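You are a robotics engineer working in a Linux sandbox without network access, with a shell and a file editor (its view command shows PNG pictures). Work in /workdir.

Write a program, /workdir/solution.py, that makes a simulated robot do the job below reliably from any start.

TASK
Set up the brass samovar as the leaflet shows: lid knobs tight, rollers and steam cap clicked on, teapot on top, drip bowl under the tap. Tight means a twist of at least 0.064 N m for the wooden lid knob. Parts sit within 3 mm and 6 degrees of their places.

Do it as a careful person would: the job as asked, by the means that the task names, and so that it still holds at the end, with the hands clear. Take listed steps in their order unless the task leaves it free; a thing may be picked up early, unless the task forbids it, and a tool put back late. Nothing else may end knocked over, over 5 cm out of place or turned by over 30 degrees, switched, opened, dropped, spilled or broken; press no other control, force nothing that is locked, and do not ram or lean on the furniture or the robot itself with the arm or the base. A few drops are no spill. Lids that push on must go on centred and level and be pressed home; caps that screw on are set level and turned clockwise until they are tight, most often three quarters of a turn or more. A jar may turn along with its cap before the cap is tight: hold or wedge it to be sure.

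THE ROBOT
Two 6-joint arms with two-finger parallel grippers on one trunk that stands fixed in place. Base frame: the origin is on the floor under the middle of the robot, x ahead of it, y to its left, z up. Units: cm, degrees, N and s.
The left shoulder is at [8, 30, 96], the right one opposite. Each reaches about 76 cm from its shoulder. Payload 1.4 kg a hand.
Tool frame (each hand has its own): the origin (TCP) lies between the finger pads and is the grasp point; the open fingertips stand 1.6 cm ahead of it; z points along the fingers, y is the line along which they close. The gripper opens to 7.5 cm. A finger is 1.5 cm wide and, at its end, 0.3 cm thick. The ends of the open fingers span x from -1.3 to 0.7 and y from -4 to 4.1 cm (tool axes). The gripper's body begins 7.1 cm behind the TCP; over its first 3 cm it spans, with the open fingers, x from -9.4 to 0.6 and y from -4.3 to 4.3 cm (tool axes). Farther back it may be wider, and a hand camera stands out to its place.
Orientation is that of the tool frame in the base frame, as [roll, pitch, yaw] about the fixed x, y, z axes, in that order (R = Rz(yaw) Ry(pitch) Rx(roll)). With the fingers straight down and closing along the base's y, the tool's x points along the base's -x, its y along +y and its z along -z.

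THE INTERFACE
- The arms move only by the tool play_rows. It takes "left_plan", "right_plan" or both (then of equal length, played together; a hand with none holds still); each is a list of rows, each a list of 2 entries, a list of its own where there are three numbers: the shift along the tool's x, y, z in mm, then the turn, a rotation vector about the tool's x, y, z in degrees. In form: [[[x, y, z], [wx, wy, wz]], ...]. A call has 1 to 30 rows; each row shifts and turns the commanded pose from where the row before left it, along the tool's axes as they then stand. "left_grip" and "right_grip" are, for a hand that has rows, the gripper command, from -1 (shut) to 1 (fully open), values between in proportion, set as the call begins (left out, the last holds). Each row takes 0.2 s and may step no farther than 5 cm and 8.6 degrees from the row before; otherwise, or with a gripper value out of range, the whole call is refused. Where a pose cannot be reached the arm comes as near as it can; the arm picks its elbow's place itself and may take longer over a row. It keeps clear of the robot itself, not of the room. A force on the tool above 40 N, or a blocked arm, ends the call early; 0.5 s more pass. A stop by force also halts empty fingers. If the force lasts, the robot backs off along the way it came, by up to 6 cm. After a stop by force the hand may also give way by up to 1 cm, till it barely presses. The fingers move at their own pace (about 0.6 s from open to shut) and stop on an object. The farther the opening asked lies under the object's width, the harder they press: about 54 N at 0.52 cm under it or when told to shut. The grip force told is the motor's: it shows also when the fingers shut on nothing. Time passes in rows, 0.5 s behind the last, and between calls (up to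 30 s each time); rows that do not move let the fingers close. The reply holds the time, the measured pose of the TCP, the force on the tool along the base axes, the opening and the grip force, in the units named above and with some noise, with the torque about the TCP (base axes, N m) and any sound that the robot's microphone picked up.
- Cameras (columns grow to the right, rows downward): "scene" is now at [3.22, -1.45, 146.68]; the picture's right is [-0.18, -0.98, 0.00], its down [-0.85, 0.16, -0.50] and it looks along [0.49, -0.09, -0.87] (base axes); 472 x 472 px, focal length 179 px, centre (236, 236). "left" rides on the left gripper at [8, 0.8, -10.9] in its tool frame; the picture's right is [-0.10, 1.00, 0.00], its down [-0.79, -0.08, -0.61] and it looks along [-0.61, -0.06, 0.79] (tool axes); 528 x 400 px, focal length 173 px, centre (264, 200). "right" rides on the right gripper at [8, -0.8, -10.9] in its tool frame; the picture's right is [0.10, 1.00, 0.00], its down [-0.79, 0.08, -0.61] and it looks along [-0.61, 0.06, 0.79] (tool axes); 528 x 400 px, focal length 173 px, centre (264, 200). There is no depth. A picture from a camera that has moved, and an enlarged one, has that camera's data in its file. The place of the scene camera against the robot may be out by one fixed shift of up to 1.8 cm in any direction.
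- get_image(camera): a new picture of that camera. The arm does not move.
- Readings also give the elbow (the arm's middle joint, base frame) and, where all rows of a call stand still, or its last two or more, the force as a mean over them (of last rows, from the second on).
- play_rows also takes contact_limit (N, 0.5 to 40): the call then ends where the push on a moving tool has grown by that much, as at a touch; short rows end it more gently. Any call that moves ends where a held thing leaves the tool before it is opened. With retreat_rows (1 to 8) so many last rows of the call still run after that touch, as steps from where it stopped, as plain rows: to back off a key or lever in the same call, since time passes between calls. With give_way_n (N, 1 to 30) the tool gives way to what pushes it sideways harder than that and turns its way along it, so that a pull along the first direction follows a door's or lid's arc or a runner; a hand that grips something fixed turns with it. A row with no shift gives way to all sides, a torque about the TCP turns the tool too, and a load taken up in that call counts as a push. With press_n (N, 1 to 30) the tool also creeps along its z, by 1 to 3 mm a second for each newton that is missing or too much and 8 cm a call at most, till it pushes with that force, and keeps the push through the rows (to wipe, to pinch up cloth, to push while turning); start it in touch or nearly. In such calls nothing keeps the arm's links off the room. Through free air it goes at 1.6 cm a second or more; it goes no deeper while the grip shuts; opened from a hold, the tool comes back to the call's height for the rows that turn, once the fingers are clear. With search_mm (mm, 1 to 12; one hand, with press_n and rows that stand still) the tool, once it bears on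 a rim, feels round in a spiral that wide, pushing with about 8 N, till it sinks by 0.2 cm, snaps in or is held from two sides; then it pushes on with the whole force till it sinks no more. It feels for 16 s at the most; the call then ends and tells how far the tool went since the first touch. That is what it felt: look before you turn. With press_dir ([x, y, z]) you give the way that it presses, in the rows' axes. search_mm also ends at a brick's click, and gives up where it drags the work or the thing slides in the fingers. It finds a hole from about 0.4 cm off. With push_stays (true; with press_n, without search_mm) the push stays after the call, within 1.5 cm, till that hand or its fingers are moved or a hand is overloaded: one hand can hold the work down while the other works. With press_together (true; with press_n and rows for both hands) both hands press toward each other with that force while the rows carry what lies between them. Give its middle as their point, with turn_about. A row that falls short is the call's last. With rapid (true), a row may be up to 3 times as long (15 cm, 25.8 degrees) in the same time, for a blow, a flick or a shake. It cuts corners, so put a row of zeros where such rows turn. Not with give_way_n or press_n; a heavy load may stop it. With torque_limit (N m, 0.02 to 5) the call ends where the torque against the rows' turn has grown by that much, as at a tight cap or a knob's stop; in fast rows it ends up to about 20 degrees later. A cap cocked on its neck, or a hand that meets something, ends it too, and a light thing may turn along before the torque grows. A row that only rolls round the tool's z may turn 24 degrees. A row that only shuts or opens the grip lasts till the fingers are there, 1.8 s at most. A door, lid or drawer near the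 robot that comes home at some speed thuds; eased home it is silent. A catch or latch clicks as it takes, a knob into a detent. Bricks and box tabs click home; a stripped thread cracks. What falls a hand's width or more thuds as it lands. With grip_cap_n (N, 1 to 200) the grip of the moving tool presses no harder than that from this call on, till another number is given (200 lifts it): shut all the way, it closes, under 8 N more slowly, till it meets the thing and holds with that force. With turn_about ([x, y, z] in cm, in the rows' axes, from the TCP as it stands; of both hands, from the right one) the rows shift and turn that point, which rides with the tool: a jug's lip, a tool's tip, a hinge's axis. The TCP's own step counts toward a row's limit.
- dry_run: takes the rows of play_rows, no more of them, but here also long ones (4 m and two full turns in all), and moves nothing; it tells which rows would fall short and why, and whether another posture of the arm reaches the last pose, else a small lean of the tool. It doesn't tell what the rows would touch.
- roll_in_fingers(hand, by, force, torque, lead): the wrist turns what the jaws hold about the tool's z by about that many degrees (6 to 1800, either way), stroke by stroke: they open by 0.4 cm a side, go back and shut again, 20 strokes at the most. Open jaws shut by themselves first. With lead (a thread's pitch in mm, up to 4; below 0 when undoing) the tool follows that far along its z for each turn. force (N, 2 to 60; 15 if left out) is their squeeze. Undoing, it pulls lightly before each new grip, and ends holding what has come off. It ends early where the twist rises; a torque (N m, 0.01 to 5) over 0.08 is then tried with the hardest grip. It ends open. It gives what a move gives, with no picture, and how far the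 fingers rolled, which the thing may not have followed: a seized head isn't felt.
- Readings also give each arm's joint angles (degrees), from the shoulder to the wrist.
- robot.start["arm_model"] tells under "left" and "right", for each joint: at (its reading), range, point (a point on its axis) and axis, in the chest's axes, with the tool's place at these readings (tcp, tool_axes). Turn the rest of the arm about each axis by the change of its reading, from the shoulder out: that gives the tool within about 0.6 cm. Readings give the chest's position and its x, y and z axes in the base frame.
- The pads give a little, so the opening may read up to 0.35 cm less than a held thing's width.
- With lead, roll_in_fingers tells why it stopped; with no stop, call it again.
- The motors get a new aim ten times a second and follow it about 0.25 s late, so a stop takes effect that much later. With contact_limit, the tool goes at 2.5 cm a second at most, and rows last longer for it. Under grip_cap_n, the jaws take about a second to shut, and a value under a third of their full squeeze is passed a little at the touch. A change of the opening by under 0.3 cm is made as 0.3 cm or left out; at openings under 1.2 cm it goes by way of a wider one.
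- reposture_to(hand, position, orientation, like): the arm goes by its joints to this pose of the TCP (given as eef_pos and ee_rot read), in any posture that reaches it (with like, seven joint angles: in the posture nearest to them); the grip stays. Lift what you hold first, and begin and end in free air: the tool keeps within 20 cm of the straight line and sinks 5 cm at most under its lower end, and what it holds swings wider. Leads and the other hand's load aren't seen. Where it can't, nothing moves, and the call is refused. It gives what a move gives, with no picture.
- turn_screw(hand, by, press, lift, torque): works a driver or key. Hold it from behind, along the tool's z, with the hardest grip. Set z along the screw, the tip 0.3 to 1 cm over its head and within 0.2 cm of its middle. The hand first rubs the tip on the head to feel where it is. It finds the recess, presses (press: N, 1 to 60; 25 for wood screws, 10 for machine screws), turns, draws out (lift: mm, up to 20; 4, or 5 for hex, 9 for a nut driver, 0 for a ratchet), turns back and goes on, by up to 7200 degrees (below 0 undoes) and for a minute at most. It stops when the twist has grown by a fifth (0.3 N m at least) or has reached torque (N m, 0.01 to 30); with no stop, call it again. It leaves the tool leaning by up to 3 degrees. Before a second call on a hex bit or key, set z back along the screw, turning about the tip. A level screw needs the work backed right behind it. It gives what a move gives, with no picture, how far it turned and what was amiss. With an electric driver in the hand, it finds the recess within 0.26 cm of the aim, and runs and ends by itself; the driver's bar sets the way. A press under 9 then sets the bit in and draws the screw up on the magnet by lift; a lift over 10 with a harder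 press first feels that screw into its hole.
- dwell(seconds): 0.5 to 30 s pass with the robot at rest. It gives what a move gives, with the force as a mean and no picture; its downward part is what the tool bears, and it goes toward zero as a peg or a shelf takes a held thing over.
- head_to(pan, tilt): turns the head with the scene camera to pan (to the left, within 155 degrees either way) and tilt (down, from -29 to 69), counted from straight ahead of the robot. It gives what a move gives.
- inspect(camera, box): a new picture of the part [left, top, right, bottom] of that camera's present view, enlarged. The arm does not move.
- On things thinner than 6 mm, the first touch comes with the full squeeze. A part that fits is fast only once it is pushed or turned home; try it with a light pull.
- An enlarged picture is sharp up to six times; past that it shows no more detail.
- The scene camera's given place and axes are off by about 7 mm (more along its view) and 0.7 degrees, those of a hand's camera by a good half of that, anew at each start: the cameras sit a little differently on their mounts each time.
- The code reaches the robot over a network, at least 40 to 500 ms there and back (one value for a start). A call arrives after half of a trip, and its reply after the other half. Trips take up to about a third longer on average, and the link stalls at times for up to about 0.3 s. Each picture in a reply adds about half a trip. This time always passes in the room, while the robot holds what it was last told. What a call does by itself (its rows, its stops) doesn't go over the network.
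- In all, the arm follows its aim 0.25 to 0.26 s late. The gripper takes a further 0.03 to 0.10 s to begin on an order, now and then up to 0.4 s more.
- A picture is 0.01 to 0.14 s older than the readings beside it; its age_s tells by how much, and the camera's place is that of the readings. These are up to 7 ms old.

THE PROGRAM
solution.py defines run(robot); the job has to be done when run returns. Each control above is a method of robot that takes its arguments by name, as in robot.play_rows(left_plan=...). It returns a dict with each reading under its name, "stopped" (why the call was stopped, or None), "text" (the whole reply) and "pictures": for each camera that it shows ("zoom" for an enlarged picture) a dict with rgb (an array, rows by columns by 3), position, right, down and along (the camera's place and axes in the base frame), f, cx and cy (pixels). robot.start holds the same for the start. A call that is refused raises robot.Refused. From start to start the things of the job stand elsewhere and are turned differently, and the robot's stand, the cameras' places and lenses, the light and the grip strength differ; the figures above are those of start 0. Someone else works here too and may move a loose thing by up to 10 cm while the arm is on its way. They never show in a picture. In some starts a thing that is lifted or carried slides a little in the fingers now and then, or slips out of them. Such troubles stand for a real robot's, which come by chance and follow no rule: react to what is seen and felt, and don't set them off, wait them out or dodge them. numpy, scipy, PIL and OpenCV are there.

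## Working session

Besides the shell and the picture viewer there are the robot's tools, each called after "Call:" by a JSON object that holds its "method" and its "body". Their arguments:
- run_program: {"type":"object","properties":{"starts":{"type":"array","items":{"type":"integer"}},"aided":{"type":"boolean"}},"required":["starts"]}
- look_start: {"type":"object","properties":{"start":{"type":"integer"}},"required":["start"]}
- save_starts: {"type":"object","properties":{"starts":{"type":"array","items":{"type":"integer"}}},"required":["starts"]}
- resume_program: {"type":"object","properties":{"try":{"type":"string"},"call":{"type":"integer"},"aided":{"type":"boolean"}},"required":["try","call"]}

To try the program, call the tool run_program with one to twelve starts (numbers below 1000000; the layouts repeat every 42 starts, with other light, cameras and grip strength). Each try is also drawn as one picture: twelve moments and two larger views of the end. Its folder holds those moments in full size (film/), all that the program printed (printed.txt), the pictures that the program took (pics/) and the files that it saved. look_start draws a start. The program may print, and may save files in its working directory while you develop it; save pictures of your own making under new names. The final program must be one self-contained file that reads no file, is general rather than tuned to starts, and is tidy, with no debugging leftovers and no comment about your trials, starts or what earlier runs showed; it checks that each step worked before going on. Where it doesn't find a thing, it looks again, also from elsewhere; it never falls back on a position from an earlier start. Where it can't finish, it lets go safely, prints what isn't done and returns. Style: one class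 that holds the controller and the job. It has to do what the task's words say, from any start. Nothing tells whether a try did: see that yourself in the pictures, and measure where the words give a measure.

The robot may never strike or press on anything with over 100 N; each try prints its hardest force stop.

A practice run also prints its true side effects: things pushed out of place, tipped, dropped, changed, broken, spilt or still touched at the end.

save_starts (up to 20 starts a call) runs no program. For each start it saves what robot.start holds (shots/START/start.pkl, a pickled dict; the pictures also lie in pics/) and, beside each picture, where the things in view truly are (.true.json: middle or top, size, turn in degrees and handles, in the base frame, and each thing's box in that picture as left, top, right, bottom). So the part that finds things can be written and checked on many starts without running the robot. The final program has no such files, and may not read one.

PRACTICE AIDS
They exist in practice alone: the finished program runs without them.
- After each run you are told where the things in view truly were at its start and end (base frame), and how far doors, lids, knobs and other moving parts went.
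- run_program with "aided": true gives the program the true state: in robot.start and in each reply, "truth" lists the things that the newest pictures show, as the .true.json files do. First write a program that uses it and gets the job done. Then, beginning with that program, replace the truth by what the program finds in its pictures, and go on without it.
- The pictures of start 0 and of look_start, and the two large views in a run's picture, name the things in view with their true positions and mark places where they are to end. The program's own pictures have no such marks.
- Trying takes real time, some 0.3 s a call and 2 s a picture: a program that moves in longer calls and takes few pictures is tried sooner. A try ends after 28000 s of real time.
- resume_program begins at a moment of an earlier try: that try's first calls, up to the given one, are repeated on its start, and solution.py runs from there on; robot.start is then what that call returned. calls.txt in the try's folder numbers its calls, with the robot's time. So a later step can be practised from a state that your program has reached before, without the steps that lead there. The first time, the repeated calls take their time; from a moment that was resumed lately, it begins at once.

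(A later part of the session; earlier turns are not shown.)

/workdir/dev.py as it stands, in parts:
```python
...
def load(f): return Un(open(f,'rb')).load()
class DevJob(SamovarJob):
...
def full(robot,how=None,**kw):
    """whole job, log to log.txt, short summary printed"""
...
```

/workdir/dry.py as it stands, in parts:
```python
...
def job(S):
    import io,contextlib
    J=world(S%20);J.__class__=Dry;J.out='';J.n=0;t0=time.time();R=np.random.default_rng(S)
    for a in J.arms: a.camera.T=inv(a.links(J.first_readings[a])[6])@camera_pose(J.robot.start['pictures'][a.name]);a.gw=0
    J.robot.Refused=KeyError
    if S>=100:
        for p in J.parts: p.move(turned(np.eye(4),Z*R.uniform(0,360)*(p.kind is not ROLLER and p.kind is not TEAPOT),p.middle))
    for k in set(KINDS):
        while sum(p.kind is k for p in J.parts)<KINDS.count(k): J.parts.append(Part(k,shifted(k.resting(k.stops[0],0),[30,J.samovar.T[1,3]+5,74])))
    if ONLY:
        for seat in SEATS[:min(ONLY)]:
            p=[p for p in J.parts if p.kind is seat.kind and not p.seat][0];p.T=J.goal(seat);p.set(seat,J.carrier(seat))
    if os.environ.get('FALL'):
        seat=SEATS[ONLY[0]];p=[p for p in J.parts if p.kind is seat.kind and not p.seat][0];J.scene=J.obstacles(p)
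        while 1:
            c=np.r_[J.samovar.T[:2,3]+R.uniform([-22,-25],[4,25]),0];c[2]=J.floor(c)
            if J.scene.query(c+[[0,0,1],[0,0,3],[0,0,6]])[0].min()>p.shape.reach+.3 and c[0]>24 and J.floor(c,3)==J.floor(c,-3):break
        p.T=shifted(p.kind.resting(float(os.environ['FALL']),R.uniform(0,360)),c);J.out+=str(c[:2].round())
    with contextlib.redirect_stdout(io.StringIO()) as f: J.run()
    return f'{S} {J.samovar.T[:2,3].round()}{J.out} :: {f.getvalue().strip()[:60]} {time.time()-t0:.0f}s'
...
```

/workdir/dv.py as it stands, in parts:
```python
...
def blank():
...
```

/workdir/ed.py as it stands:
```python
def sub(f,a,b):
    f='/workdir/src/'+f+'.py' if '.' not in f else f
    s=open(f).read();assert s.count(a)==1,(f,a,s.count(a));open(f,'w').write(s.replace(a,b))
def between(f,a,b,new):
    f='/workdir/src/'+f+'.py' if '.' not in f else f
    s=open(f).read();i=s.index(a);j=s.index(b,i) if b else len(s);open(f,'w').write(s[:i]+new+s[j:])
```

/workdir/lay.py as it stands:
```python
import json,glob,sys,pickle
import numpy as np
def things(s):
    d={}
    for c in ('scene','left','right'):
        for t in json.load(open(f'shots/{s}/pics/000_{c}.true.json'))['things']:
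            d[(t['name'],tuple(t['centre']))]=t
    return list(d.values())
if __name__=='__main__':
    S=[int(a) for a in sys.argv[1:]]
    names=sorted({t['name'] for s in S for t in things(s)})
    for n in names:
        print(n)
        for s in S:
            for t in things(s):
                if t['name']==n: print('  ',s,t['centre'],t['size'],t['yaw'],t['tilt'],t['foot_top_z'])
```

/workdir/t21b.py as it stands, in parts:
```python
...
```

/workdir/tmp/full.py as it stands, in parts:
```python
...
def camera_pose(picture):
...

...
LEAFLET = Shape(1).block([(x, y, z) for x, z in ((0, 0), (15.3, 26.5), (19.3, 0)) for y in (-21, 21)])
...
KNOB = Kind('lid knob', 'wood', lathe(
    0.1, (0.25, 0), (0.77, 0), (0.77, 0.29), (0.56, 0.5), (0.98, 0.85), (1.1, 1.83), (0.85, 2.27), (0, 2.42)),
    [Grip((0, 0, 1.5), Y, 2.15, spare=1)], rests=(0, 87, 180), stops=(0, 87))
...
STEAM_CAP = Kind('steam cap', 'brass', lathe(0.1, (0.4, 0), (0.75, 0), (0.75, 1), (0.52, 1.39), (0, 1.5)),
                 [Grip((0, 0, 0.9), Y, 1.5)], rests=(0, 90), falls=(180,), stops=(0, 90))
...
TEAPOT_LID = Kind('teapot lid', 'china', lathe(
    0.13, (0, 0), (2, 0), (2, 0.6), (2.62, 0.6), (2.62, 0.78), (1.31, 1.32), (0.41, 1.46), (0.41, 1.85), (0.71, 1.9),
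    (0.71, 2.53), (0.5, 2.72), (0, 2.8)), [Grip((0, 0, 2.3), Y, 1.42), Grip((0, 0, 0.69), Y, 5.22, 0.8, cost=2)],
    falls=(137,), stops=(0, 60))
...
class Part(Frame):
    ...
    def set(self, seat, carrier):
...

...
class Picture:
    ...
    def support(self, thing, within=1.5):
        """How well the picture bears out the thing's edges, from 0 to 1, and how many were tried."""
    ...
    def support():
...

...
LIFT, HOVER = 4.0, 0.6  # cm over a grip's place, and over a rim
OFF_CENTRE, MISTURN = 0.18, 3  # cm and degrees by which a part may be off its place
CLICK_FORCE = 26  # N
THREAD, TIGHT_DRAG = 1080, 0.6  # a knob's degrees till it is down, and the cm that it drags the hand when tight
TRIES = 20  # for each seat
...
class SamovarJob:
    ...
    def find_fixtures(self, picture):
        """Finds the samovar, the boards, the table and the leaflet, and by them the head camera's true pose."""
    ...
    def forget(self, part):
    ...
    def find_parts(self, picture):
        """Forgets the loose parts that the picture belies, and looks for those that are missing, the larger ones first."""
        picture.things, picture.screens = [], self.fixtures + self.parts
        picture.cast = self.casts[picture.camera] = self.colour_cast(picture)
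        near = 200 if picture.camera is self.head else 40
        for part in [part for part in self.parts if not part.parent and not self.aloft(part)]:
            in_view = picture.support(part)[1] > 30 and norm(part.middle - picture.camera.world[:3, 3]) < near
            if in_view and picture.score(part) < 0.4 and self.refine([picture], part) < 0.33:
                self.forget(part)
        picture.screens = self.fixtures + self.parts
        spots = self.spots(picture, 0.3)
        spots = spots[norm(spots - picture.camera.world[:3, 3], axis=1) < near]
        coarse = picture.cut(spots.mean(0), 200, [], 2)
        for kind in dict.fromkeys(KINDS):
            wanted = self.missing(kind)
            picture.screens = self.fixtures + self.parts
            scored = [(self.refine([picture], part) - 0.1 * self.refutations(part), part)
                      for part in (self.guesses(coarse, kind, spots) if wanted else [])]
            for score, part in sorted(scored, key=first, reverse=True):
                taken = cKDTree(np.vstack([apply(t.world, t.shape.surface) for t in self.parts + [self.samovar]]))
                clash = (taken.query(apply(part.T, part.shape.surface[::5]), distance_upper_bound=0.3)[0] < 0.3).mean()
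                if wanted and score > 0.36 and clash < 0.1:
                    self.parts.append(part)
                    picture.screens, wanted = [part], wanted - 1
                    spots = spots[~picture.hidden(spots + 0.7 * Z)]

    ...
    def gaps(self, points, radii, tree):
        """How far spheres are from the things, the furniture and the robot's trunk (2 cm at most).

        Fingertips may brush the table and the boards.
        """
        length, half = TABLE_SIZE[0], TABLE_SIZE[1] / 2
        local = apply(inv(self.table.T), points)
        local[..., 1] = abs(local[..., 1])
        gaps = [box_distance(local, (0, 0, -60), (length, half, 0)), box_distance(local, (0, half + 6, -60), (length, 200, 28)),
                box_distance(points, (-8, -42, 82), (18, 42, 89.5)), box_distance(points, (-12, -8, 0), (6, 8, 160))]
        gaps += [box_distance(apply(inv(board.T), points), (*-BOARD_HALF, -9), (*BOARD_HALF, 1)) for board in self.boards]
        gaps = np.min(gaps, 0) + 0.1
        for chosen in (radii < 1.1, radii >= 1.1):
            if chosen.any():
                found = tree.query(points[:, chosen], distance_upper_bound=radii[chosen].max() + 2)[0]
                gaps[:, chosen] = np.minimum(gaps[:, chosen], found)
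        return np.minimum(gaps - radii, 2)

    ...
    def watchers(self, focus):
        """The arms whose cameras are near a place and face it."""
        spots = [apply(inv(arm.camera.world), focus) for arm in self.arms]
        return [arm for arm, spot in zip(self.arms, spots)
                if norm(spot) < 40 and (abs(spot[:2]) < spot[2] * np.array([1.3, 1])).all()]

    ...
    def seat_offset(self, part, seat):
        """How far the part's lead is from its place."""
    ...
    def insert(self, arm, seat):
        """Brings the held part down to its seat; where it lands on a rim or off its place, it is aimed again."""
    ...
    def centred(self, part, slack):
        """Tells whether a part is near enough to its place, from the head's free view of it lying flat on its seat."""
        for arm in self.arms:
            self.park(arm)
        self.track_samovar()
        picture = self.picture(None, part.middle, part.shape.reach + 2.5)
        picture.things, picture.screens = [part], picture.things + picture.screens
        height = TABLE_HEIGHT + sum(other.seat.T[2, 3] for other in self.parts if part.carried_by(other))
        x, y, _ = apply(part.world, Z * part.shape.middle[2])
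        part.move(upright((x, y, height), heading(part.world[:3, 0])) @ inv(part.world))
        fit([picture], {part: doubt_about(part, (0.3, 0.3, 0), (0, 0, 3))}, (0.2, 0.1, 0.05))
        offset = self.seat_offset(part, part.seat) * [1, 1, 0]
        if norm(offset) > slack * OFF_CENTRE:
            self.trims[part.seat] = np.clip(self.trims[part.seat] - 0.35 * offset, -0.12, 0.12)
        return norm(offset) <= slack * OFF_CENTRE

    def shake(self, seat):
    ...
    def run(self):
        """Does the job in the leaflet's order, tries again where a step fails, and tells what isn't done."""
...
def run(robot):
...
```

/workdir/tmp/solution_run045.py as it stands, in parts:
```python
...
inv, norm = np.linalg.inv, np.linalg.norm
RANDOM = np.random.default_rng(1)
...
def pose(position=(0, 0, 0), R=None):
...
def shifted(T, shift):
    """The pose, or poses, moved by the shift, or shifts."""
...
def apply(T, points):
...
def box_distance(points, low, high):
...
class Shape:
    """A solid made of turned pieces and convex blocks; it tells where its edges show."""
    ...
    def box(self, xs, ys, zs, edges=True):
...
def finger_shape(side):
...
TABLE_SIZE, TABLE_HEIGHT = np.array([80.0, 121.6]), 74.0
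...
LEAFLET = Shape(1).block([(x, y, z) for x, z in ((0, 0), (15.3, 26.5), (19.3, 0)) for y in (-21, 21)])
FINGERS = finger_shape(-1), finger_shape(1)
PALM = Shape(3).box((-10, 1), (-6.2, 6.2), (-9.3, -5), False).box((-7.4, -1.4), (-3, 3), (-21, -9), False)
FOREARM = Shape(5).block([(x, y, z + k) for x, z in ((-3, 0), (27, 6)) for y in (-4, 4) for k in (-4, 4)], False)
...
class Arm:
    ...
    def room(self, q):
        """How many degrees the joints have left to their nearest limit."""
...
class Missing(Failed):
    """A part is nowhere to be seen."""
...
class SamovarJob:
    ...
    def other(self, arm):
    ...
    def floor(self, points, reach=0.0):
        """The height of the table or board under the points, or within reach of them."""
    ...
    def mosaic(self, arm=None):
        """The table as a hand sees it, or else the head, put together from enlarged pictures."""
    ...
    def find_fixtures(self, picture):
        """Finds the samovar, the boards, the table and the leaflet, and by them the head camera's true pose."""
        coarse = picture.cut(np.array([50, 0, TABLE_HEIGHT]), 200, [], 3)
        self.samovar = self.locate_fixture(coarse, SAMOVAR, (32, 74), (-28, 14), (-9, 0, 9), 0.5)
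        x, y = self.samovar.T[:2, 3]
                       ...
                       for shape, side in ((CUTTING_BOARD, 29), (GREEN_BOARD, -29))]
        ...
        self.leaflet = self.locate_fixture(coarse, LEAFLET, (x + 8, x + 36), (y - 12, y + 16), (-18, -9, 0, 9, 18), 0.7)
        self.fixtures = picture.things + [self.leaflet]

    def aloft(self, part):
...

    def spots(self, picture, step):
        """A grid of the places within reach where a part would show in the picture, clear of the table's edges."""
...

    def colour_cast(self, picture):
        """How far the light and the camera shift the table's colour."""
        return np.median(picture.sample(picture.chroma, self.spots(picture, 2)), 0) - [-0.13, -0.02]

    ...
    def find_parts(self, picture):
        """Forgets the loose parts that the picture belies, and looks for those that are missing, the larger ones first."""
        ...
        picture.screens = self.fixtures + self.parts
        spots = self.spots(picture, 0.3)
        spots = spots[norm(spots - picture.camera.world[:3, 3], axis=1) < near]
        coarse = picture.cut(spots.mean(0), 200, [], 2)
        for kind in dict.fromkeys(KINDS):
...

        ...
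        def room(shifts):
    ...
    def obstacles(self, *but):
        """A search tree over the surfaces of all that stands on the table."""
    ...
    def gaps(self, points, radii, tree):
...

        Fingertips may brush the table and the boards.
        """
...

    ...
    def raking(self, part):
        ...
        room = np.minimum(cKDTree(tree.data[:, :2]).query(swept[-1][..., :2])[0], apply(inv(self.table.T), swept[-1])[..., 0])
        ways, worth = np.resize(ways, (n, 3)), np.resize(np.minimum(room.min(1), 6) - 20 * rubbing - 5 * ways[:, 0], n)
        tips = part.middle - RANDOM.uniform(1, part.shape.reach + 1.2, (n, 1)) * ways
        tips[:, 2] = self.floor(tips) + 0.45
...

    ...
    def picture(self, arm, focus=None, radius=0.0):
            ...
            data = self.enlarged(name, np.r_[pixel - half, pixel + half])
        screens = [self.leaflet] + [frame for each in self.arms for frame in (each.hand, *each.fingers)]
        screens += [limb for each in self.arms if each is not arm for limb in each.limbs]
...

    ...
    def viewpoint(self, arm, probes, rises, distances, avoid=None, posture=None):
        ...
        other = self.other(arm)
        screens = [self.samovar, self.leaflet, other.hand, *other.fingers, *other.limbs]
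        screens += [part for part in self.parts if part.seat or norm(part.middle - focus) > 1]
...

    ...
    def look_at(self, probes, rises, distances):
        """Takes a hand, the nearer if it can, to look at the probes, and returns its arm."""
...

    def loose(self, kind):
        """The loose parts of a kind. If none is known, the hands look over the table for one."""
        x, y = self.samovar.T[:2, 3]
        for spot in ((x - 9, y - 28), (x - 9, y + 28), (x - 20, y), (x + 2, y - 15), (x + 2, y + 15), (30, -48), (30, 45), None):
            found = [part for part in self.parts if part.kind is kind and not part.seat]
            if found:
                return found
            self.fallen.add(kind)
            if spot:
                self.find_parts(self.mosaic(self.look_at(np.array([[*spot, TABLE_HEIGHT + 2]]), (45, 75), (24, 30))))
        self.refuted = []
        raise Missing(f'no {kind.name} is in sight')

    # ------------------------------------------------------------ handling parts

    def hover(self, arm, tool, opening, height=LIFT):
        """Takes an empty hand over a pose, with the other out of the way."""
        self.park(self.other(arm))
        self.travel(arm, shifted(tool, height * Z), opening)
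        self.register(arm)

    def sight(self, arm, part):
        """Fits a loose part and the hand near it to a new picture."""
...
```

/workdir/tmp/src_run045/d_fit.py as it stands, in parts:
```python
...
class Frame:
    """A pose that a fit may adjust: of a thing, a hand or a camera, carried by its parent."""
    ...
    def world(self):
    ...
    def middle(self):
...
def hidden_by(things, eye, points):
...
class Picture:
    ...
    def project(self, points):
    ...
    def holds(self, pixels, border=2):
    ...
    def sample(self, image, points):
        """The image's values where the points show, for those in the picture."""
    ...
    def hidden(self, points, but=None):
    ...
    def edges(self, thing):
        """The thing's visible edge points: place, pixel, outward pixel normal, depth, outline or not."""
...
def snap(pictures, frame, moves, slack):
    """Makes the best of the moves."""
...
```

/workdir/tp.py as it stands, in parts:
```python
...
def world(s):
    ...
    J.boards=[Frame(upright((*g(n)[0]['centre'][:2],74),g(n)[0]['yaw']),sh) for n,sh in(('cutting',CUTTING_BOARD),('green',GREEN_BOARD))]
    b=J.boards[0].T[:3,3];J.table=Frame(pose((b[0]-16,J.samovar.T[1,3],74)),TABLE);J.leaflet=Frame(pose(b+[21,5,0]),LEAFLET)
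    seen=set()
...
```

```bash
cd /workdir; cp tmp/solution_run045.py solution.py; sort -n runs/047_start21/dry.txt | cut -c1-260 | sed 's/  */ /g'
```

```text
-0.48 sphere -10 q [ 8. 45. 127. 52. 119. 23.] :: 'every row is in reach'
-0.44 sphere -10 q [ 33. 18. 143. 26. 78. 87.] :: 'every row is in reach'
-0.27 sphere -29 q [ 10. 14. 152. 27. 51. -100.] :: 'every row is in reach'
-0.24 sphere -18 q [ -4. 13. 149. 37. 114. 84.] :: "left hand would fall short: row 8 (row 8: the arm would meet the robot's body; short by 0.5 cm and 0.0 degrees; no clear posture reaches the last pose from here; it does with the tool turned by [-8.0, 10.0
-0.20 sphere -18 q [-31. 9. 146. 32. 89. 5.] :: 'every row is in reach'
-0.16 sphere -29 q [ 17. 34. 131. 67. 100. -102.] :: 'every row is in reach'
-0.15 sphere -27 q [ 3. 13. 148. 42. 108. 108.] :: 'every row is in reach'
-0.08 sphere -29 q [ 40. 14. 141. 41. 93. -49.] :: 'every row is in reach'
-0.02 sphere -21 q [-45. 31. 133. 43. 95. 61.] :: "left hand would fall short: row 8 (row 8: the arm would meet the robot's body; short by 0.9 cm and 0.0 degrees; no clear posture reaches the last pose from here; it does with the tool turned by [-4.0, 14.0
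0.01 sphere -10 q [-10. 34. 130. 47. 122. 30.] :: 'every row is in reach'
0.02 sphere -27 q [-14. -4. 151. 38. 105. 92.] :: 'every row is in reach'
0.12 sphere -18 q [ 1. 13. 146. 47. 82. 87.] :: "left hand would fall short: row 8 (row 8: the arm would meet the robot's body; short by 1.1 cm and 0.0 degrees; no clear posture reaches the last pose from here)"
0.20 sphere -84 q [-43. 24. 129. 59. 97. 89.] :: "left hand would fall short: row 8 (row 8: the arm would meet the robot's body; short by 0.9 cm and 0.0 degrees; no clear posture reaches the last pose from here; it does with the tool turned by [-9.0, 12.0,
0.22 sphere -54 q [ 39. 25. 125. 59. 64. -77.] :: "left hand would fall short: row 8 (row 8: the arm would meet the robot's body; short by 1.0 cm and 0.0 degrees; no clear posture reaches the last pose from here)"
0.23 sphere -10 q [ 21. 25. 134. 35. 78. 25.] :: 'every row is in reach'
0.25 sphere -10 q [ 36. 35. 121. 48. 89. 31.] :: 'every row is in reach'
0.33 sphere -90 q [ 5. 18. 139. 53. 96. 67.] :: "left hand would fall short: row 8 (row 8: the arm would meet the robot's body; short by 1.4 cm and 0.0 degrees; no clear posture reaches the last pose from here)"
0.35 sphere -10 q [ 10. 36. 128. 50. 105. 44.] :: 'every row is in reach'
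0.36 sphere -20 q [ 14. -1. 150. 38. 92. -54.] :: 'every row is in reach'
0.37 sphere -10 q [ 21. 30. 133. 44. 107. 73.] :: 'every row is in reach'
0.39 sphere -11 q [-32. 25. 138. 39. 77. -53.] :: 'every row is in reach'
0.40 sphere -10 q [ 31. 18. 135. 38. 62. -23.] :: "left hand would fall short: row 8 (row 8: the arm would meet the robot's body; short by 0.3 cm and 0.0 degrees; no clear posture reaches the last pose from here; it does with the tool turned by [-10.0, -8.0
0.48 sphere -18 q [-39. 12. 147. 23. 97. 46.] :: 'every row is in reach'
0.56 sphere -29 q [ 40. 10. 142. 26. 64. -55.] :: 'every row is in reach'
0.67 sphere -18 q [ 3. 7. 149. 33. 84. 46.] :: 'every row is in reach'
0.83 sphere -10 q [-18. 31. 132. 44. 87. 2.] :: 'every row is in reach'
0.88 sphere -45 q [ 32. 30. 125. 58. 76. -35.] :: "left hand would fall short: row 8 (row 8: the arm would meet the robot's body; short by 1.1 cm and 0.0 degrees; no clear posture reaches the last pose from here)"
0.94 sphere -20 q [ 25. 17. 143. 36. 95. -31.] :: 'every row is in reach'
0.96 sphere -10 q [-18. 2. 149. 33. 94. 29.] :: 'every row is in reach'
1.01 sphere -10 q [ 17. 21. 146. 17. 62. 60.] :: 'every row is in reach'
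1.01 sphere -26 q [ 26. 43. 135. 50. 116. -62.] :: "left hand would fall short: row 8 (row 8: the arm would meet the robot's body; short by 0.3 cm and 0.0 degrees; no clear posture reaches the last pose from here; it does with the tool turned by [5.0, 11.0, 
1.05 sphere -20 q [-21. 11. 146. 32. 97. -66.] :: 'every row is in reach'
1.12 sphere -29 q [ 39. 20. 133. 40. 71. -68.] :: 'every row is in reach'
1.26 sphere -10 q [ 35. 21. 130. 39. 78. -7.] :: 'every row is in reach'
1.37 sphere -10 q [ 9. 34. 131. 55. 115. 76.] :: 'every row is in reach'
1.42 sphere -18 q [ 8. 16. 150. 28. 73. 93.] :: 'every row is in reach'
1.55 sphere -20 q [ -5. 21. 141. 48. 60. -93.] :: 'every row is in reach'
1.56 sphere -18 q [-25. 12. 143. 40. 84. 55.] :: 'every row is in reach'
1.61 sphere -10 q [-18. 7. 142. 37. 86. -31.] :: 'every row is in reach'
1.68 sphere -20 q [ 1. 10. 152. 26. 83. -83.] :: 'every row is in reach'
1.71 sphere -10 q [-17. 12. 142. 36. 76. 4.] :: 'every row is in reach'
1.73 sphere -94 q [-23. 32. 126. 63. 112. 84.] :: "left hand would fall short: row 8 (row 8: the arm would meet the robot's body; short by 0.5 cm and 0.0 degrees; no clear posture reaches the last pose from here)"
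1.83 sphere -20 q [ 33. 27. 132. 46. 98. -16.] :: 'every row is in reach'
1.85 sphere -10 q [ 4. 26. 133. 55. 102. 60.] :: 'every row is in reach'
1.85 sphere -10 q [ 30. 33. 129. 34. 54. -24.] :: 'every row is in reach'
1.95 sphere -90 q [ 18. 46. 119. 63. 70. 55.] :: "left hand would fall short: row 8 (row 8: the arm would meet the robot's body; short by 1.4 cm and 0.0 degrees; no clear posture reaches the last pose from here)"
1.96 sphere -10 q [ 28. 41. 120. 50. 77. -3.] :: 'every row is in reach'
1.98 sphere -10 q [ 16. 48. 119. 58. 95. 29.] :: 'every row is in reach'
1.99 sphere -10 q [ 20. 23. 131. 47. 91. 44.] :: 'every row is in reach'
2.10 sphere -100 q [ 1. 35. 124. 69. 96. 91.] :: 'every row is in reach'
2.10 sphere -95 q [-28. 34. 121. 60. 109. 44.] :: 'every row is in reach'
2.19 sphere -10 q [-26. 20. 135. 42. 93. -39.] :: 'every row is in reach'
2.21 sphere -10 q [-10. 7. 145. 34. 97. -43.] :: 'every row is in reach'
2.21 sphere -18 q [-32. 18. 133. 43. 103. 37.] :: 'every row is in reach'
2.33 sphere -40 q [-18. 18. 139. 39. 106. -29.] :: 'every row is in reach'
2.37 sphere -20 q [ 15. 29. 137. 44. 113. -9.] :: 'every row is in reach'
2.48 sphere -10 q [ 19. 44. 122. 57. 90. 8.] :: 'every row is in reach'
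2.58 sphere -10 q [-32. 46. 118. 62. 68. -7.] :: 'every row is in reach'
2.62 sphere -20 q [ 15. 15. 142. 40. 82. -64.] :: 'every row is in reach'
2.64 sphere -84 q [-55. 46. 112. 70. 80. 79.] :: 'every row is in reach'
2.78 sphere -10 q [ 24. 20. 138. 31. 66. 54.] :: 'every row is in reach'
2.89 sphere -104 q [ -5. 31. 126. 68. 96. 103.] :: 'every row is in reach'
2.90 sphere -10 q [ 28. 26. 128. 47. 87. -5.] :: 'every row is in reach'
2.98 sphere -80 q [-32. 37. 121. 54. 110. 43.] :: 'every row is in reach'
3.00 sphere -20 q [ 12. 30. 136. 41. 98. -48.] :: 'every row is in reach'
3.11 sphere -20 q [ 25. 34. 128. 50. 93. -32.] :: 'every row is in reach'
3.16 sphere -18 q [-20. 15. 136. 46. 118. 75.] :: 'every row is in reach'
3.28 sphere -18 q [ -3. 24. 139. 43. 76. 73.] :: 'every row is in reach'
3.28 sphere -40 q [ 38. 35. 116. 57. 66. -53.] :: 'every row is in reach'
3.31 sphere -10 q [ -4. 45. 118. 61. 58. -22.] :: 'every row is in reach'
```

```bash
cd /workdir
python3 - <<'E'
from ed import *
sub('c_parts',"FINGERS = finger_shape(-1), finger_shape(1)\n","CHEST_BOX = (-8, -42, 83.3), (16, 42, 89.3)\nCHEST = Shape(1.5).box(*zip(*CHEST_BOX))\nFINGERS = finger_shape(-1), finger_shape(1)\n")
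sub('g_see','''        """Finds the samovar, the boards, the table and the leaflet, and by them the head camera's true pose."""
''','''        """Finds the samovar, the boards and the table, by them the head camera's true pose, and then the rest."""
        self.chest = Frame(np.eye(4), CHEST)
        picture.screens = [self.chest]
''')
sub('g_see','''        self.fixtures = picture.things + [self.leaflet]
''','''        self.fixtures = picture.things + [self.leaflet, self.chest]
        snap([picture], self.chest, shifted(np.eye(4), np.outer(np.arange(-3, 3, 0.1), X)), 0.15)
''')
between('g_see','    def spots(self, picture, step):','    def colour_cast','''    def spots(self, step):
        """A grid of the places within reach where a part may lie, clear of the table's edges."""
        xs, ys = np.arange(1, 55, step), np.arange(3.5 - TABLE_SIZE[1] / 2, TABLE_SIZE[1] / 2 - 3.5, step)
        spots = apply(self.table.T, np.stack(np.meshgrid(xs, ys, 0), -1).reshape(-1, 3))
        spots[:, 2] = self.floor(spots)
        return spots[np.min([norm(spots - arm.shoulder, axis=1) for arm in self.arms], 0) < 76]

    def shows(self, picture, spots):
        """At which of the spots a part would show well in the picture."""
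        near = (norm(spots - picture.camera.world[:3, 3], axis=1) < 40) | (picture.camera is self.head)
        return near & picture.holds(picture.project(spots + Z)[0], 12) & ~picture.hidden(spots + 1.2 * Z)

''')
sub('g_see','''        return np.median(picture.sample(picture.chroma, self.spots(picture, 2)), 0) - [-0.13, -0.02]''','''        spots = self.spots(2)
        return np.median(picture.sample(picture.chroma, spots[self.shows(picture, spots)]), 0) - [-0.13, -0.02]''')
sub('g_see','''        spots = self.spots(picture, 0.3)
        spots = spots[norm(spots - picture.camera.world[:3, 3], axis=1) < near]
''','''        spots = self.spots(0.3)
        spots = spots[self.shows(picture, spots)]
''')
sub('i_plan','''                box_distance(points, (-8, -42, 82), (18, 42, 89.5)), box_distance(points, (-12, -8, 0), (6, 8, 160))]
''','''                box_distance(points - self.chest.T[:3, 3], *CHEST_BOX) - np.where(radii < 1.1, 2.3, 1),
                box_distance(points, (-12, -8, 0), (6, 8, 160))]
''')
sub('i_plan',"Fingertips may brush the table and the boards.","Fingertips may brush the table and the boards. The robot itself keeps them well off its chest.")
sub('i_plan','''        ways, worth = np.resize(ways, (n, 3)), np.resize(np.minimum(room.min(1), 6) - 20 * rubbing - 5 * ways[:, 0], n)
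''','''        worth = np.minimum(room.min(1), 6) - 20 * rubbing + ways[:, 0] * np.clip(28 - part.middle[0], -5, 5)
        ways, worth = np.resize(ways, (n, 3)), np.resize(worth, n)
''')
sub('j_look',"screens = [self.leaflet] + [frame for","screens = [self.leaflet, self.chest] + [frame for")
sub('j_look',"screens = [self.samovar, self.leaflet, other.hand,","screens = [self.samovar, self.leaflet, self.chest, other.hand,")
between('j_look','    def loose(self, kind):',None,'''    def loose(self, kind):
        """The loose parts of a kind. If none is known, the hands look over the table, first where the head can't see."""
        spots = self.spots(2.5)
        spots = spots[self.obstacles().query(spots + Z)[0] > 1]
        eye, close = self.head.world[:3, 3], norm(spots - spots[:, None], axis=-1) < 9
        odds = np.exp(-norm(spots - self.samovar.T[:3, 3] + 12 * X, axis=1) / 30) * ~hidden_by([self.leaflet], eye, spots + Z)
        odds *= 1 + 7 * hidden_by([self.chest, self.samovar, *self.parts], eye, spots + 0.3 * Z)
        for looks in range(13):
            found = [part for part in self.parts if part.kind is kind and not part.seat]
            if found:
                return found
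            self.fallen.add(kind)
            if looks < 12:
                patch = close[(close @ odds * RANDOM.uniform(0.7, 1, len(spots))).argmax()]
                probes = RANDOM.choice(spots[patch], 30, p=odds[patch] / odds[patch].sum()) + Z
                picture = self.mosaic(self.look_at(probes, (45, 75), (24, 30)))
                self.find_parts(picture)
                picture.screens = self.fixtures + self.parts
                odds *= np.where(self.shows(picture, spots), 0.1, np.where(patch, 0.5, 1))
        self.refuted = []
        raise Missing(f'no {kind.name} is in sight')
''')
E
grep -n "RANDOM =" src/*.py; sed -n '/^def snap/,/^def /p' src/d_fit.py; grep -n "def blank" -A14 dv.py; grep -n "spots(" *.py | head
```

```text
src/a_geom.py:18:RANDOM = np.random.default_rng(1)
def snap(pictures, frame, moves, slack):
    """Makes the best of the moves."""
    scores = sweep(pictures, frame, moves, slack)
    frame.move(moves[scores.argmax()])
    return scores.max()


def search(pictures, frame, doubt, slacks, count=3000):
65:def blank():
66-    return SamovarJob(type('R',(),dict(start=pickle.load(open('/workdir/shots/0/start.pkl','rb'))))())
dp.py:20:    print('spots',np.array(J.free_spots(p)))
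solution.py:1100:    def spots(self, picture, step):
solution.py:1110:        return np.median(picture.sample(picture.chroma, self.spots(picture, 2)), 0) - [-0.13, -0.02]
solution.py:1132:        spots = self.spots(picture, 0.3)
solution.py:1456:    def free_spots(self, part):
solution.py:1474:        return [shifted(kind.resting(tilt, yaw), spot) for spot in self.free_spots(part)
solution.py:1519:            stops = np.vstack([shifted(poses, spot + rise * Z) for spot in self.free_spots(part)])
```

```bash
cd /workdir; python3 - <<'E'
from ed import *
between('g_see','    def shows(self, picture, spots):','    def colour_cast','''    def shows(self, picture, spots, within=200):
        """At which of the spots, within a distance of the camera, a part would show in the picture."""
        near = norm(spots - picture.camera.world[:3, 3], axis=1) < within
        return near & picture.holds(picture.project(spots + Z)[0], 12) & ~picture.hidden(spots + 1.2 * Z)

''')
sub('g_see',"spots = spots[self.shows(picture, spots)]\n","spots = spots[self.shows(picture, spots, near)]\n")
sub('g_see',"near = 200 if picture.camera is self.head else 40","near = 200 if picture.camera is self.head else HAND_SIGHT")
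sub('j_look',"self.shows(picture, spots), 0.1","self.shows(picture, spots, HAND_SIGHT), 0.1")
sub('f_head',"OFF_CENTRE, MISTURN =","HAND_SIGHT = 40  # cm within which a hand's camera tells the parts\nOFF_CENTRE, MISTURN =")
sub('j_look',"if norm(spot) < 40 and","if norm(spot) < HAND_SIGHT and")
sub('tp.py',"J.leaflet=Frame(pose(b+[21,5,0]),LEAFLET)","J.leaflet=Frame(pose(b+[21,5,0]),LEAFLET);J.chest=Frame(np.eye(4),CHEST);J.fixtures=[J.samovar,*J.boards,J.table,J.leaflet,J.chest]")
E
cat > tchest.py <<'E'
"""offline: head mosaic of saved runs -> fixtures, chest, parts"""
from dv import *
import json,re
def pic(f):
    d=json.load(open(f[:-4]+'.json'));d['rgb']=np.array(Image.open(f).convert('RGB'));return d
def job(run):
    fs=sorted(glob.glob(f'runs/{run}/pics/*.png'),key=lambda f:int(os.path.basename(f).split('_')[0]))
    J=blank();k=[i for i,f in enumerate(fs) if 'scene' in f][1];J.head.parent.T=camera_pose(pic(fs[k]))
    J.robot.start['pictures']['scene']=pic(fs[0] if 'scene' in fs[0] else [f for f in fs if '000_scene' in f][0])
    z=iter(fs[k+1:]);J.enlarged=lambda *a:pic(next(z))
    P=J.mosaic();J.find_fixtures(P);sup=P.support(J.chest)
    if '21' in run[-2:]:J.table.T[0,3]=17.5
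    J.find_parts(P)
    return run,J.chest.T[0,3].round(1),np.round(sup,2),'table',J.table.T[:2,3],'sam',J.samovar.T[:2,3],len(J.parts),[p.middle[:2].round(1).tolist() for p in J.parts if p.kind is KNOB]
if __name__=='__main__':
    from multiprocessing import Pool
    for r in Pool(2).imap(job,sys.argv[1:]):print(*r,flush=True)
E
OMP_NUM_THREADS=1 python3 tchest.py 045_start2{0,1,2,3,4,5,6,7,8,9} 040_start{3,7,16}
```

```text
045_start20 -3.0 [ 0.03 72.  ] table [ 29.37 -12.51] sam [ 52.48 -13.21] 12 [[56.8, 28.4], [33.8, 32.4]]
045_start21 -3.0 [ 0. 62.] table [17.5  -3.86] sam [38.85 -3.98] 11 [[46.1, 41.4]]
045_start22 -3.0 [ 0.03 62.  ] table [34.7  -3.28] sam [58.87 -2.85] 12 [[55.0, 44.5], [50.8, 45.2]]
045_start23 -3.0 [ 0.01 57.  ] table [26.99  1.75] sam [47.55  1.84] 12 [[28.7, 40.8], [48.9, 45.4]]
045_start24 -3.0 [0. 0.] table [ 32.7  -18.61] sam [ 57.36 -18.1 ] 12 [[41.5, 24.0], [61.6, 18.9]]
045_start25 -3.0 [ 0.06 62.  ] table [28.78 -2.42] sam [49.62 -2.18] 12 [[54.1, 44.0], [38.9, 39.9]]
045_start26 -3.0 [0. 0.] table [ 28.25 -14.59] sam [ 46.99 -15.21] 12 [[49.2, 31.6], [46.4, 29.1]]
045_start27 -3.0 [0. 0.] table [23.09 -1.83] sam [48.1  -1.95] 12 [[45.7, 43.5], [36.4, 41.0]]
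045_start28 -3.0 [ 0.01 62.  ] table [27.   -8.58] sam [46.6  -7.72] 12 [[50.0, 36.9], [57.5, 26.7]]
045_start29 -3.0 [ 0.03 64.  ] table [33.08 -1.55] sam [57.08 -1.6 ] 12 [[60.2, 45.1], [53.5, 42.3]]
040_start3 -3.0 [ 0. 56.] table [16.57  2.34] sam [40.73  0.9 ] 12 [[30.2, 42.0], [35.1, 48.1]]
040_start7 -3.0 [ 0.01 56.  ] table [ 19.22 -12.9 ] sam [ 42.32 -13.19] 12 [[42.7, 34.7], [33.8, 32.3]]
040_start16 -3.0 [ 0.04 60.  ] table [18.39 -9.3 ] sam [42.74 -8.98] 12 [[20.6, 7.0], [33.9, 29.3]]
```

```bash
cd /workdir; python3 - <<'E'
from ed import *
sub('g_see','''        self.fixtures = picture.things + [self.leaflet, self.chest]
''','''        self.fixtures, picture.things = picture.things + [self.leaflet, self.chest], [self.chest]
''')
E
OMP_NUM_THREADS=1 python3 tchest.py 045_start2{0,1,2,3,4,5,6,7,8,9} 040_start{3,7,16} 041_start{4,5} 042_start9; python3 lay.py 3 7 16 4 9 | grep -i "charcoal\|^=\|start" | cut -c1-150
```

```text
045_start20 1.2 [ 0.23 78.  ] table [ 29.37 -12.51] sam [ 52.48 -13.21] 12 [[56.8, 28.4], [33.8, 32.4]]
045_start21 -0.9 [ 0.43 64.  ] table [17.5  -3.86] sam [38.85 -3.98] 12 [[46.1, 41.4], [18.1, 36.5]]
045_start22 1.4 [ 0.47 68.  ] table [34.7  -3.28] sam [58.87 -2.85] 12 [[55.0, 44.5], [50.8, 45.2]]
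045_start23 -1.1 [ 0.47 60.  ] table [26.99  1.75] sam [47.55  1.84] 12 [[28.7, 40.8], [48.9, 45.4]]
045_start24 -0.6 [ 0.23 58.  ] table [ 32.7  -18.61] sam [ 57.36 -18.1 ] 12 [[41.5, 24.0], [61.6, 18.9]]
045_start25 0.6 [ 0.55 66.  ] table [28.78 -2.42] sam [49.62 -2.18] 12 [[54.1, 44.0], [38.9, 39.9]]
045_start26 0.1 [ 0.51 57.  ] table [ 28.25 -14.59] sam [ 46.99 -15.21] 12 [[49.2, 31.6], [46.4, 29.1]]
045_start27 0.0 [ 0.67 58.  ] table [23.09 -1.83] sam [48.1  -1.95] 12 [[45.7, 43.5], [36.4, 41.0]]
045_start28 -1.0 [ 0.7 64. ] table [27.   -8.58] sam [46.6  -7.72] 12 [[50.0, 36.9], [57.5, 26.7]]
045_start29 0.1 [ 0.19 68.  ] table [33.08 -1.55] sam [57.08 -1.6 ] 12 [[60.2, 45.1], [53.5, 42.3]]
040_start3 -1.4 [ 0.47 58.  ] table [16.57  2.34] sam [40.73  0.9 ] 12 [[30.2, 42.0], [35.1, 48.1]]
040_start7 0.1 [ 0.86 61.  ] table [ 19.22 -12.9 ] sam [ 42.32 -13.19] 12 [[42.7, 34.7], [33.8, 32.3]]
040_start16 0.2 [ 0.31 64.  ] table [18.39 -9.3 ] sam [42.74 -8.98] 12 [[20.6, 7.0], [33.9, 29.3]]
041_start4 1.7 [ 0.64 76.  ] table [ 24.88 -13.25] sam [ 46.89 -12.6 ] 11 [[52.4, 27.9]]
041_start5 1.6 [ 0.52 60.  ] table [34.87 -8.09] sam [56.44 -7.18] 12 [[38.0, 31.0], [62.4, 38.0]]
042_start9 0.2 [ 0.29 68.  ] table [ 23.18 -14.78] sam [ 46.4  -15.98] 12 [[25.0, 13.5], [25.0, 0.1]]
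brass charcoal samovar
```

```bash
cd /workdir; python3 - <<'E'
from ed import *
sub('i_plan',"np.where(radii < 1.1, 2.3, 1)","np.where(radii < 1.1, 2.5, 1.3)")
sub('k_job','''        offset = self.seat_offset(part, part.seat) * [1, 1, 0]
        if norm(offset) > slack * OFF_CENTRE:
            self.trims[part.seat] = np.clip(self.trims[part.seat] - 0.35 * offset, -0.12, 0.12)
        return norm(offset) <= slack * OFF_CENTRE
''','''        offset, play = self.seat_offset(part, part.seat) * [1, 1, 0], (part.parent.world - self.samovar.T)[:3, 3] * [1, 1, 0]
        good = norm(offset) <= slack * OFF_CENTRE and norm([offset + play / 2, offset - play / 2], axis=1).max() <= OFF_AXIS
        if not good:
            self.trims[part.seat] = np.clip(self.trims[part.seat] - 0.35 * offset, -0.12, 0.12)
        return good
''')
sub('f_head',"OFF_CENTRE, MISTURN = 0.18, 3  # cm and degrees by which a part may be off its place\n","OFF_CENTRE, MISTURN = 0.18, 3  # cm and degrees by which a part may be off its place\nOFF_AXIS = 0.26  # cm by which it may be off it at the most, reckoned from its carrier or from the samovar\n")
sub('dry.py',"J=world(S%20);","J=world(S if S==21 else S%20);")
E
OMP_NUM_THREADS=1 python3 dry.py 21 3 7 16 | cut -c1-900; OMP_NUM_THREADS=1 python3 t21b.py
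```

```text
21 [39. -3.] |0 L0.0t10>e78 |1 L4.8t25v R0.0t5>e87 |2 L1.0t23>e99 |3 L0.3t20>e70 |4 L0.1t23>e78 str80 th |5 L2.9t38[noview]>e56 str80 th |6 R0.5t7[r4 0s]>e88 |7 R0.1t23>e76 |8 R0.8t23>e72 |9 R0.1t30>e75 |10 R1.8t38[hit -0.5 travel]>e74 |11 R1.3t23[r3 3s][noview]>e81[r4 4s] :: The left roller is in place.
The right roller is in place.
T 81s
3 [42.  0.] |0 L0.0t10>e80 |1 L3.6t5v R0.6t20>e94 |2 L1.0t23>e103 |3 L0.2t20>e63 |4 L0.1t23>e78 stl80 th |5 L0.2t23>e59 str80 th |6 R0.8t15[r4 0s]>e74 |7 R0.1t23>e63 |8 R0.9t30>e83 |9 R1.2t50>e56 |10 R0.4t38>e66 |11 R0.7t22[r3 7s][noview]>e81 :: The left roller is in place.
The right roller is in place.
T 81s
7 [ 42. -13.] |0 L0.1t5>e63 |1 R1.4t15>e81 |2 L6.9t32[r3 2s]>e130 th th |3 R0.2t15>e83 |4 L0.2t30>e66 stl80 th |5 L1.6t45>e59 str80 th |6 R0.0t7>e88 |7 R0.1t15>e78 |8 R0.7t23>e87 |9 R0.1t30>e82 |10 R1.7t38[r4 0s]>e91 |11 R0.1t30[r3 3s]>e111[r2 2s] :: The left roller is in place.
The right roller is in place.
T 79s
16 [42. -8.] |0 L0.1t15>e70 |1 R4.0t15>e83 |2 L1.0t23>e74 |3 R0.3t20[r4 0s]>e82 |4 L0.1t23>e64 stl80 th |5 R2.0t38[r4 1s]>e100 str80 th |6 R0.1t15>e89 |7 R0.1t23>e75 |8 R0.8t23>e77 |9 R0.3t40>e76 |10 R0.3t30>e64 |11 R0.2t30[r4 3s][noview]>e96[r3 3s] :: The left roller is in place.
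The right roller is in place.
T 74s
lid knob 0 0  | . | r-90r-63. | r-81. | X | r99X | .
lid knob 87 0  | r63. | r-63r-72r-90r-90 | r-54r-81r-81r-36 | X | X | .
lid knob 87 120  | r-63. | r72. | r90r90r63. | r-90X | r99X | .
lid knob 87 180  | r-72r-63. | r54r90r63. | r-63r-90r-63r-72 | X | X | r-72.
lid knob 87 300  | r45. | r81r72. | r-72. | X | X | .
tap key 99 0  | . | r-81r-81r99r-81 | r-81r90r90r90 | r81r-72r63r-36 | r63r-81r81r63 | r-108r90r81r-90
tap key 99 90  | X | r-81r-72r-90r-90 | r-72r-81r-90r-63 | X | X | r-90r-81r-99r-81
tap key 99 200  | . | r63r-99r-81r99 | r-54r-99r-72r-54 | r-99X | r90r-81r90X | r-90r-90r-90r-90
teapot lid 0 0  | . | . | . | . | X | .
steam cap 0 0  | . | r54. | r36r-81r90r-90 | r-18. | X | .
handle roller 90 0  | X | r72r-90. | r72r-90r-90r90 | r90r81r-63r-63 | r-81r72r72r54 | .
handle roller 90 90  | X | r-72. | r-54r-90r-72. | r117X | X | .
```

```bash
cd /workdir; sed -n '120,175p' dev.py
```

```text
        s.show([s.picture(None,s.samovar.middle,35)],'trouble');n=len(s.parts);super().recover(seat);n<12 and s.loosely()
    only=None;limit=12;ntr=0
    def open_seats(s):
        s.ntr>s.limit and s.__dict__.setdefault('said',0)==0 and (print('LIMIT'),setattr(s,'said',1))
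        return [] if s.ntr>s.limit else [x for x in super().open_seats() if s.only is None or SEATS.index(x) in s.only]
    def report(s,t):
        s.ntr+=1;print(f'Trouble {s.robot.n}: {t}.')
        if not isinstance(t,Failed): print(''.join(traceback.format_exc().splitlines(True)[-12:]).replace('^','').replace('~',''));s.ntr+=4
    def true(s,name):
        T=s.robot.truth;T=T['things'] if isinstance(T,dict) else T
        return [(t['centre'],t['yaw'],t['tilt'],*[(k,t[k]) for k in t if k not in('name','centre','yaw','tilt','size','box','foot_top_z')]) for t in T if name in t['name'] and t['centre'][2]>85]
def start_no(): return int(os.getcwd().split('start')[-1])
def full(robot,how=None,**kw):
    """whole job, log to log.txt, short summary printed"""
    import contextlib
    J=DevJob(robot);J.__dict__.update(kw);t0=time.time()
    with open('log.txt','w',buffering=1) as f,contextlib.redirect_stdout(f):
        try: (how or (lambda J:J.run()))(J)
        except Exception: print('EXC',''.join(traceback.format_exc().splitlines(True)[-12:]).replace('^','').replace('~',''))
    J.done();L=open('log.txt').read().splitlines()
    print(f'calls {J.robot.n} t {J.reply["time_s"]:.0f} real {time.time()-t0:.0f} troubles',sum(l.startswith('Trouble') for l in L),'|','STOPPED AT DEV LIMIT' if J.ntr>J.limit else [l for l in L if l.strip()][-1][:150])
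def pack(q): return (dict(rgb=q.rgb,f=q.f,cx=q.centre[0]+.5,cy=q.centre[1]+.5,cast=q.cast),q.camera,q.things,q.screens)
def unpack(t): return Picture(*t)
def true_parts(J,T=None):
    """the true parts in the program's frame: kind, middle, yaw, tilt"""
    T=T or J.robot.truth;T=T['things'] if isinstance(T,dict) else T
    S=[t for t in T if 'charcoal' in t['name']][0];M=J.samovar.T@inv(upright(S['centre'],S['yaw']+90)@pose((3.4,0,-10.3)))
    return [(NAMES[t['name']],apply(M,t['centre']),t['yaw'],t['tilt']) for t in T if t['name'] in NAMES and isinstance(NAMES[t['name']],Kind)]
```

```bash
cd /workdir; python3 -c "import dv"; cat > solution.py <<'E'
import sys;sys.path.insert(0,'/workdir')
from dev import *
def how(J):
    plain=J.loose;seen=set()
    def loose(kind):
        left=[p for p in J.parts if p.kind is kind and not p.seat]
        if kind in (KNOB,TEAPOT_LID,STEAM_CAP) and kind not in seen and len(left)==1:
            seen.add(kind);print(f'  {J.robot.n} FORGET',kind.name,left[0].middle.round(1));J.forget(left[0])
            r=plain(kind);print(f'  {J.robot.n} FOUND',[p.middle.round(1) for p in r]);return r
        return plain(kind)
    DevJob.loose=lambda s,k:loose(k)
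    J.run()
def run(robot): full(robot,how,limit=14)
E
```

```text
(no output)
```

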